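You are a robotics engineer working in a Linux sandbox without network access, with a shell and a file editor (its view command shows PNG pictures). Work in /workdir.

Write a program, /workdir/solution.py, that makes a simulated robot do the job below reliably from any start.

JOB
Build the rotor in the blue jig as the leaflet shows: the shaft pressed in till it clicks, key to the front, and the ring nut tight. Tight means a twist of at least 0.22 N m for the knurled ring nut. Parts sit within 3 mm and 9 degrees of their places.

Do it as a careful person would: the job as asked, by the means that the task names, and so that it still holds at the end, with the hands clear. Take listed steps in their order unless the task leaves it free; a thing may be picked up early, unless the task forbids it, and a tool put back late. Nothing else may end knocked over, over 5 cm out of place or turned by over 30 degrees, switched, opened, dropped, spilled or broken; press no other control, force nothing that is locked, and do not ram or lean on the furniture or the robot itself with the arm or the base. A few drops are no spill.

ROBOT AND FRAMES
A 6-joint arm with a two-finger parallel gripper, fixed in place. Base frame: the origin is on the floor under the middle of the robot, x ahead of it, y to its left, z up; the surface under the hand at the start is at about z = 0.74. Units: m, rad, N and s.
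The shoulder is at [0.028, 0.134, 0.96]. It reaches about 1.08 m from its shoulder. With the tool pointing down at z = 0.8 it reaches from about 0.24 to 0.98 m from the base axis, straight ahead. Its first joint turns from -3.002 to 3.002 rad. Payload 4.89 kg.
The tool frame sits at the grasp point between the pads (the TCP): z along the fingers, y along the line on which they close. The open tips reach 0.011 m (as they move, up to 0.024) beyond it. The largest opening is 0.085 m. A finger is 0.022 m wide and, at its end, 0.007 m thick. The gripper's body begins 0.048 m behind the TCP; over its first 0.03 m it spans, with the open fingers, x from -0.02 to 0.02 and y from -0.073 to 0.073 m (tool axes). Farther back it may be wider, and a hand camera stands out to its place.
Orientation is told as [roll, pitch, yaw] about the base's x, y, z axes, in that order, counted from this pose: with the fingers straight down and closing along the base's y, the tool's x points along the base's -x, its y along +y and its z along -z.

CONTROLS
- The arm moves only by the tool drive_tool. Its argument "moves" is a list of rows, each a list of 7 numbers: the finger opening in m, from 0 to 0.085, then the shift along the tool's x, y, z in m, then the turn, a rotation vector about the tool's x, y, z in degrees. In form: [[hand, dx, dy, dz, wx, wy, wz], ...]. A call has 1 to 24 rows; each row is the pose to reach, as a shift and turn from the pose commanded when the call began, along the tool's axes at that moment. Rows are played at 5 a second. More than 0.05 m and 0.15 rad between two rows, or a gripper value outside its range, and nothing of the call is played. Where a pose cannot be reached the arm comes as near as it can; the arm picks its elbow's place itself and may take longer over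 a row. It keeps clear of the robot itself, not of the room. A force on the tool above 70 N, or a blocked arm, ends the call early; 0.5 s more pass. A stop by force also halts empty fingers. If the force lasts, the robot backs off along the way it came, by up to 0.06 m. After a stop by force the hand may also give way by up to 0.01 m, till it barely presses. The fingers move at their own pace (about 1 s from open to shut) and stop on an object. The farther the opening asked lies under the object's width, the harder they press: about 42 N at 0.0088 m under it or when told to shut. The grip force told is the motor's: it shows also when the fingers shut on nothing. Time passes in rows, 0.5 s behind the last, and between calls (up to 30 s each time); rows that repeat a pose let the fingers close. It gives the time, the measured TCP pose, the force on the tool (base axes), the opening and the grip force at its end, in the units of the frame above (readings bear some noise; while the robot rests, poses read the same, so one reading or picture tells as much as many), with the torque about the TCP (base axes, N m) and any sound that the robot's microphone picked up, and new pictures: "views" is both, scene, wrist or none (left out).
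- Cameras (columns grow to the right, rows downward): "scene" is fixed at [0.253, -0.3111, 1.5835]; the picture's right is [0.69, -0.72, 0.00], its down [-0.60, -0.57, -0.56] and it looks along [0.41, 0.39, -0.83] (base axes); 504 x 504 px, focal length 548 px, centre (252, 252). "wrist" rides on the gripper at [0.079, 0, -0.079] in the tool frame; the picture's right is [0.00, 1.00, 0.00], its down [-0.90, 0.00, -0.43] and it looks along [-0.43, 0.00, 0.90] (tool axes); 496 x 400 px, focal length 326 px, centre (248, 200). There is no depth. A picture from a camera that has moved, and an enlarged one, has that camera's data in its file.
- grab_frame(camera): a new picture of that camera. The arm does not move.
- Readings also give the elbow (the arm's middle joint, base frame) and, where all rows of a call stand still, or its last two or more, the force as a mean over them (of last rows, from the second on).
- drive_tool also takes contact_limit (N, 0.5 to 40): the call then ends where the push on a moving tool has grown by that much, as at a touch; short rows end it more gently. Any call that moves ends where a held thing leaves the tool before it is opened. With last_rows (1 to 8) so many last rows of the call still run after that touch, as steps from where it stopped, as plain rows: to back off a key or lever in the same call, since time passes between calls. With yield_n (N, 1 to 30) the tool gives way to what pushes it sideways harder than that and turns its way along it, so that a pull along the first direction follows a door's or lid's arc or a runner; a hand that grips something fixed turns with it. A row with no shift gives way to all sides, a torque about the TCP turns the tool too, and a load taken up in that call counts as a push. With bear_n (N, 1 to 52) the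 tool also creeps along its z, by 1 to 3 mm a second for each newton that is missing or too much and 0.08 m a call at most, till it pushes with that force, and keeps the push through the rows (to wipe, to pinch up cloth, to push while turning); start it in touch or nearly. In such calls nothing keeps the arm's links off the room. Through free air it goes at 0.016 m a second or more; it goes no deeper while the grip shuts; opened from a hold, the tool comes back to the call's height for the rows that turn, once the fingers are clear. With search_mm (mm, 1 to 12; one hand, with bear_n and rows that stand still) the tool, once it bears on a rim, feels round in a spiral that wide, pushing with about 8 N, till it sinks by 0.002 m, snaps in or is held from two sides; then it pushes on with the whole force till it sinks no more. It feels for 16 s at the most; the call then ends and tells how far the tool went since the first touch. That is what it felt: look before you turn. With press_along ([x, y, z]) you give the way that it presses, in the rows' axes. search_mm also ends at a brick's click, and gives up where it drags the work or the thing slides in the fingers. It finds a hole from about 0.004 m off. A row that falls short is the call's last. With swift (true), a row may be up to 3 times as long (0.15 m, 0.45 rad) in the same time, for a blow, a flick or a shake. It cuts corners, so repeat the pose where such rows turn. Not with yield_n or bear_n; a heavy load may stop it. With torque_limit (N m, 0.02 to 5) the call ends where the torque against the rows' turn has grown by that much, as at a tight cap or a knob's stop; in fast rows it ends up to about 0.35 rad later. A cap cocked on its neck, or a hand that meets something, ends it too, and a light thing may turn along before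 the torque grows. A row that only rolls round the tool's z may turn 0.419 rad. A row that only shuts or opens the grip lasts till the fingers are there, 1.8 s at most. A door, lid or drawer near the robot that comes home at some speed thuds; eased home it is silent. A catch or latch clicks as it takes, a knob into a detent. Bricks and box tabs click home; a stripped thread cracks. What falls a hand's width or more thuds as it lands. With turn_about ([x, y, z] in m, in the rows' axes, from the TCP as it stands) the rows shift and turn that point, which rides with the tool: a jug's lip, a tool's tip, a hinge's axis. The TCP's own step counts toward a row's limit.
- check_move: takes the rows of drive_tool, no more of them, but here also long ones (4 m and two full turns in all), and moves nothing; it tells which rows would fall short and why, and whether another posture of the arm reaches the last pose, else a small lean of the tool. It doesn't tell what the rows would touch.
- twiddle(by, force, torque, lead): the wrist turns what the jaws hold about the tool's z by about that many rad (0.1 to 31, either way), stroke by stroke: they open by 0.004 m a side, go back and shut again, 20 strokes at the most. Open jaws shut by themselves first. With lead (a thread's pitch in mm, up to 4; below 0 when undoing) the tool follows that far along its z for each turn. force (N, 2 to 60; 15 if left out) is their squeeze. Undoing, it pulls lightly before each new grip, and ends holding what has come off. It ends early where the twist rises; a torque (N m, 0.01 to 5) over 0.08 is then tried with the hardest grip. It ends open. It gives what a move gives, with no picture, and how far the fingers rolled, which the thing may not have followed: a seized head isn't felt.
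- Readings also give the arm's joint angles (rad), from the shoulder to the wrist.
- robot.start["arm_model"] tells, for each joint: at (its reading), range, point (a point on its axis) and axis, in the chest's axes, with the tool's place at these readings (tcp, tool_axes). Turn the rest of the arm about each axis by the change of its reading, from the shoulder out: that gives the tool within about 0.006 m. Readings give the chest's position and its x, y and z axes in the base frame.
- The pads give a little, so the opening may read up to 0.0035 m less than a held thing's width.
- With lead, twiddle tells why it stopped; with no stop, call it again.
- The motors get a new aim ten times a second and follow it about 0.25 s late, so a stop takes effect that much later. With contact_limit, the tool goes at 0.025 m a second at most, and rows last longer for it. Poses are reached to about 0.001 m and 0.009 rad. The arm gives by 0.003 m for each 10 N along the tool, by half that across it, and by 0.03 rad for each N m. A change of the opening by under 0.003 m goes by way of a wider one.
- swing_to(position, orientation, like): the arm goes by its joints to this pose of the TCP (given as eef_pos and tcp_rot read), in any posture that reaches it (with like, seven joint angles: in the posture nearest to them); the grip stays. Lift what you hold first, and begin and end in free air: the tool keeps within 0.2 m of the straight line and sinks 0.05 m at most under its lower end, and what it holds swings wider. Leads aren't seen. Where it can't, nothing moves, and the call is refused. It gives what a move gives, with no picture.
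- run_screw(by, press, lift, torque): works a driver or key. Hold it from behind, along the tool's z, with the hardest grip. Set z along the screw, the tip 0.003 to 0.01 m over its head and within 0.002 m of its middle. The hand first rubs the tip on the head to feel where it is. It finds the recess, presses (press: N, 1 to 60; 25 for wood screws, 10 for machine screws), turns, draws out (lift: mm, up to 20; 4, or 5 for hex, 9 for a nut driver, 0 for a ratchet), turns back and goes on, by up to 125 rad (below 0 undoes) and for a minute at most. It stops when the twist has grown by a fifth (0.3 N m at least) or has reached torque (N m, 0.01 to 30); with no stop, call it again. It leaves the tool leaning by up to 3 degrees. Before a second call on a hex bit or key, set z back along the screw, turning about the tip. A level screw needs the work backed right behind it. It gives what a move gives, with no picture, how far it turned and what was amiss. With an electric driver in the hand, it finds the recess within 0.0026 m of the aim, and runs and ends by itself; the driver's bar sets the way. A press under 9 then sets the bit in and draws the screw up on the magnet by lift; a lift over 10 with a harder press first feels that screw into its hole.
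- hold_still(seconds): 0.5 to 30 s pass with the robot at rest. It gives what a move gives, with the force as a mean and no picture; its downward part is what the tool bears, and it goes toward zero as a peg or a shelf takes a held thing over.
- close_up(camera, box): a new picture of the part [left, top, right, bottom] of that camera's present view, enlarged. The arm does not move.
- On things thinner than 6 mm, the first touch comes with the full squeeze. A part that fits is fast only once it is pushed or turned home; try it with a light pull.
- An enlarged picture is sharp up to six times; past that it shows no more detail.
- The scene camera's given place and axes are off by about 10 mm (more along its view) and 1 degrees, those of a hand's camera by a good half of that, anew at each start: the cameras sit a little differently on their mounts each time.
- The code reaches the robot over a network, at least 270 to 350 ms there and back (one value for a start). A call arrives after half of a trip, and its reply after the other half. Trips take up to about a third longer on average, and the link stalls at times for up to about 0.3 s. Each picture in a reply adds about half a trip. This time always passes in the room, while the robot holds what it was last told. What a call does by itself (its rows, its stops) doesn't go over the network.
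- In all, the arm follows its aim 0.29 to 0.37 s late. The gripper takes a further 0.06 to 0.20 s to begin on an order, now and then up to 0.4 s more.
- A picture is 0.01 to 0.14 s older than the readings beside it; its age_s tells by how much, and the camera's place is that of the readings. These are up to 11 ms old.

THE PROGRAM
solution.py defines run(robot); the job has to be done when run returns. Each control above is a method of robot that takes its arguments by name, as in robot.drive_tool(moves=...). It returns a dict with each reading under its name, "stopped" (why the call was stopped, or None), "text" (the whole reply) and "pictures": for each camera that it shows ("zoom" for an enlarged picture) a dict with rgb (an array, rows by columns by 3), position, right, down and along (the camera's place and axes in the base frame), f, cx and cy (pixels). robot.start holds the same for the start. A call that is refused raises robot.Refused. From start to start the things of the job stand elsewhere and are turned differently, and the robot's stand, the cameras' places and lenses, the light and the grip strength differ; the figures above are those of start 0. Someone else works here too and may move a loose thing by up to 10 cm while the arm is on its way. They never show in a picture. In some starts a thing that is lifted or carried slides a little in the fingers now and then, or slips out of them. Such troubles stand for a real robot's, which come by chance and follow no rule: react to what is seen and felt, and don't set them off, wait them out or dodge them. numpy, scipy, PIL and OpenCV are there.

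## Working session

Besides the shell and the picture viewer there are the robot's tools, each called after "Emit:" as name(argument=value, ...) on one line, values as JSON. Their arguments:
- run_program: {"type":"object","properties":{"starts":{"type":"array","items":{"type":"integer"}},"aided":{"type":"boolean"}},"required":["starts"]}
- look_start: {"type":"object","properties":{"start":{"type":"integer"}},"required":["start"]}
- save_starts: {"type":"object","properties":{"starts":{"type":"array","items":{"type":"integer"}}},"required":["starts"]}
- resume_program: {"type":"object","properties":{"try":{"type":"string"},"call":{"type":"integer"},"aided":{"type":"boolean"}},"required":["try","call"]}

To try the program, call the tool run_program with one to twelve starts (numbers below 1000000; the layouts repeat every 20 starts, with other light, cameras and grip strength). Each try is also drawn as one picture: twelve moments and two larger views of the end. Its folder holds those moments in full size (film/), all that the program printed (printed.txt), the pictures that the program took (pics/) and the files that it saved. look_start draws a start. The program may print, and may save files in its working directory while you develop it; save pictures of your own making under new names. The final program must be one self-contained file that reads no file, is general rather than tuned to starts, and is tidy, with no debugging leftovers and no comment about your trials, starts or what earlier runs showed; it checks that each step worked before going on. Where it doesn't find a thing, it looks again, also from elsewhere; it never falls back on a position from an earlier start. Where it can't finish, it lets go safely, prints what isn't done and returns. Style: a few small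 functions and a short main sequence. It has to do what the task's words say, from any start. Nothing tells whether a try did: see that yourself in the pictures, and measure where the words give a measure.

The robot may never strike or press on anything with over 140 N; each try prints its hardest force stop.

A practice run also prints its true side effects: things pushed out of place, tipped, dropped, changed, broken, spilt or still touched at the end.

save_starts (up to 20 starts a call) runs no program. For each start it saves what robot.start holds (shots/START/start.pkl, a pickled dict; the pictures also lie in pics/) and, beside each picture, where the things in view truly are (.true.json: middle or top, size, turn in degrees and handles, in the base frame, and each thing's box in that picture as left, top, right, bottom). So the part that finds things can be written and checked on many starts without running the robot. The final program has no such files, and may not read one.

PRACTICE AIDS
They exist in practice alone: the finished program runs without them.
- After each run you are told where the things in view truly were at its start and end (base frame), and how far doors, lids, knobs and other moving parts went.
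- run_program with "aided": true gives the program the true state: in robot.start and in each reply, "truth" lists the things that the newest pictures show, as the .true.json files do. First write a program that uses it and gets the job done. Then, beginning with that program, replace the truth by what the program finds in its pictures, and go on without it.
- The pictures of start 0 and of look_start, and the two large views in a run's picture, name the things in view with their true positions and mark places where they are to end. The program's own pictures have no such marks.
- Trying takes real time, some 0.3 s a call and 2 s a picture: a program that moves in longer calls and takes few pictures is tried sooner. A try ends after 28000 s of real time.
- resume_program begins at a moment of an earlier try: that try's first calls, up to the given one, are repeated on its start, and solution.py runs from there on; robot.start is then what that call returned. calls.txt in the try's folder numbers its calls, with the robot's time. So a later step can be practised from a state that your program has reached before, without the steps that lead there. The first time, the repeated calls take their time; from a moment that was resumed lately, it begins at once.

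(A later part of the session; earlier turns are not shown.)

View /workdir/v/a.png

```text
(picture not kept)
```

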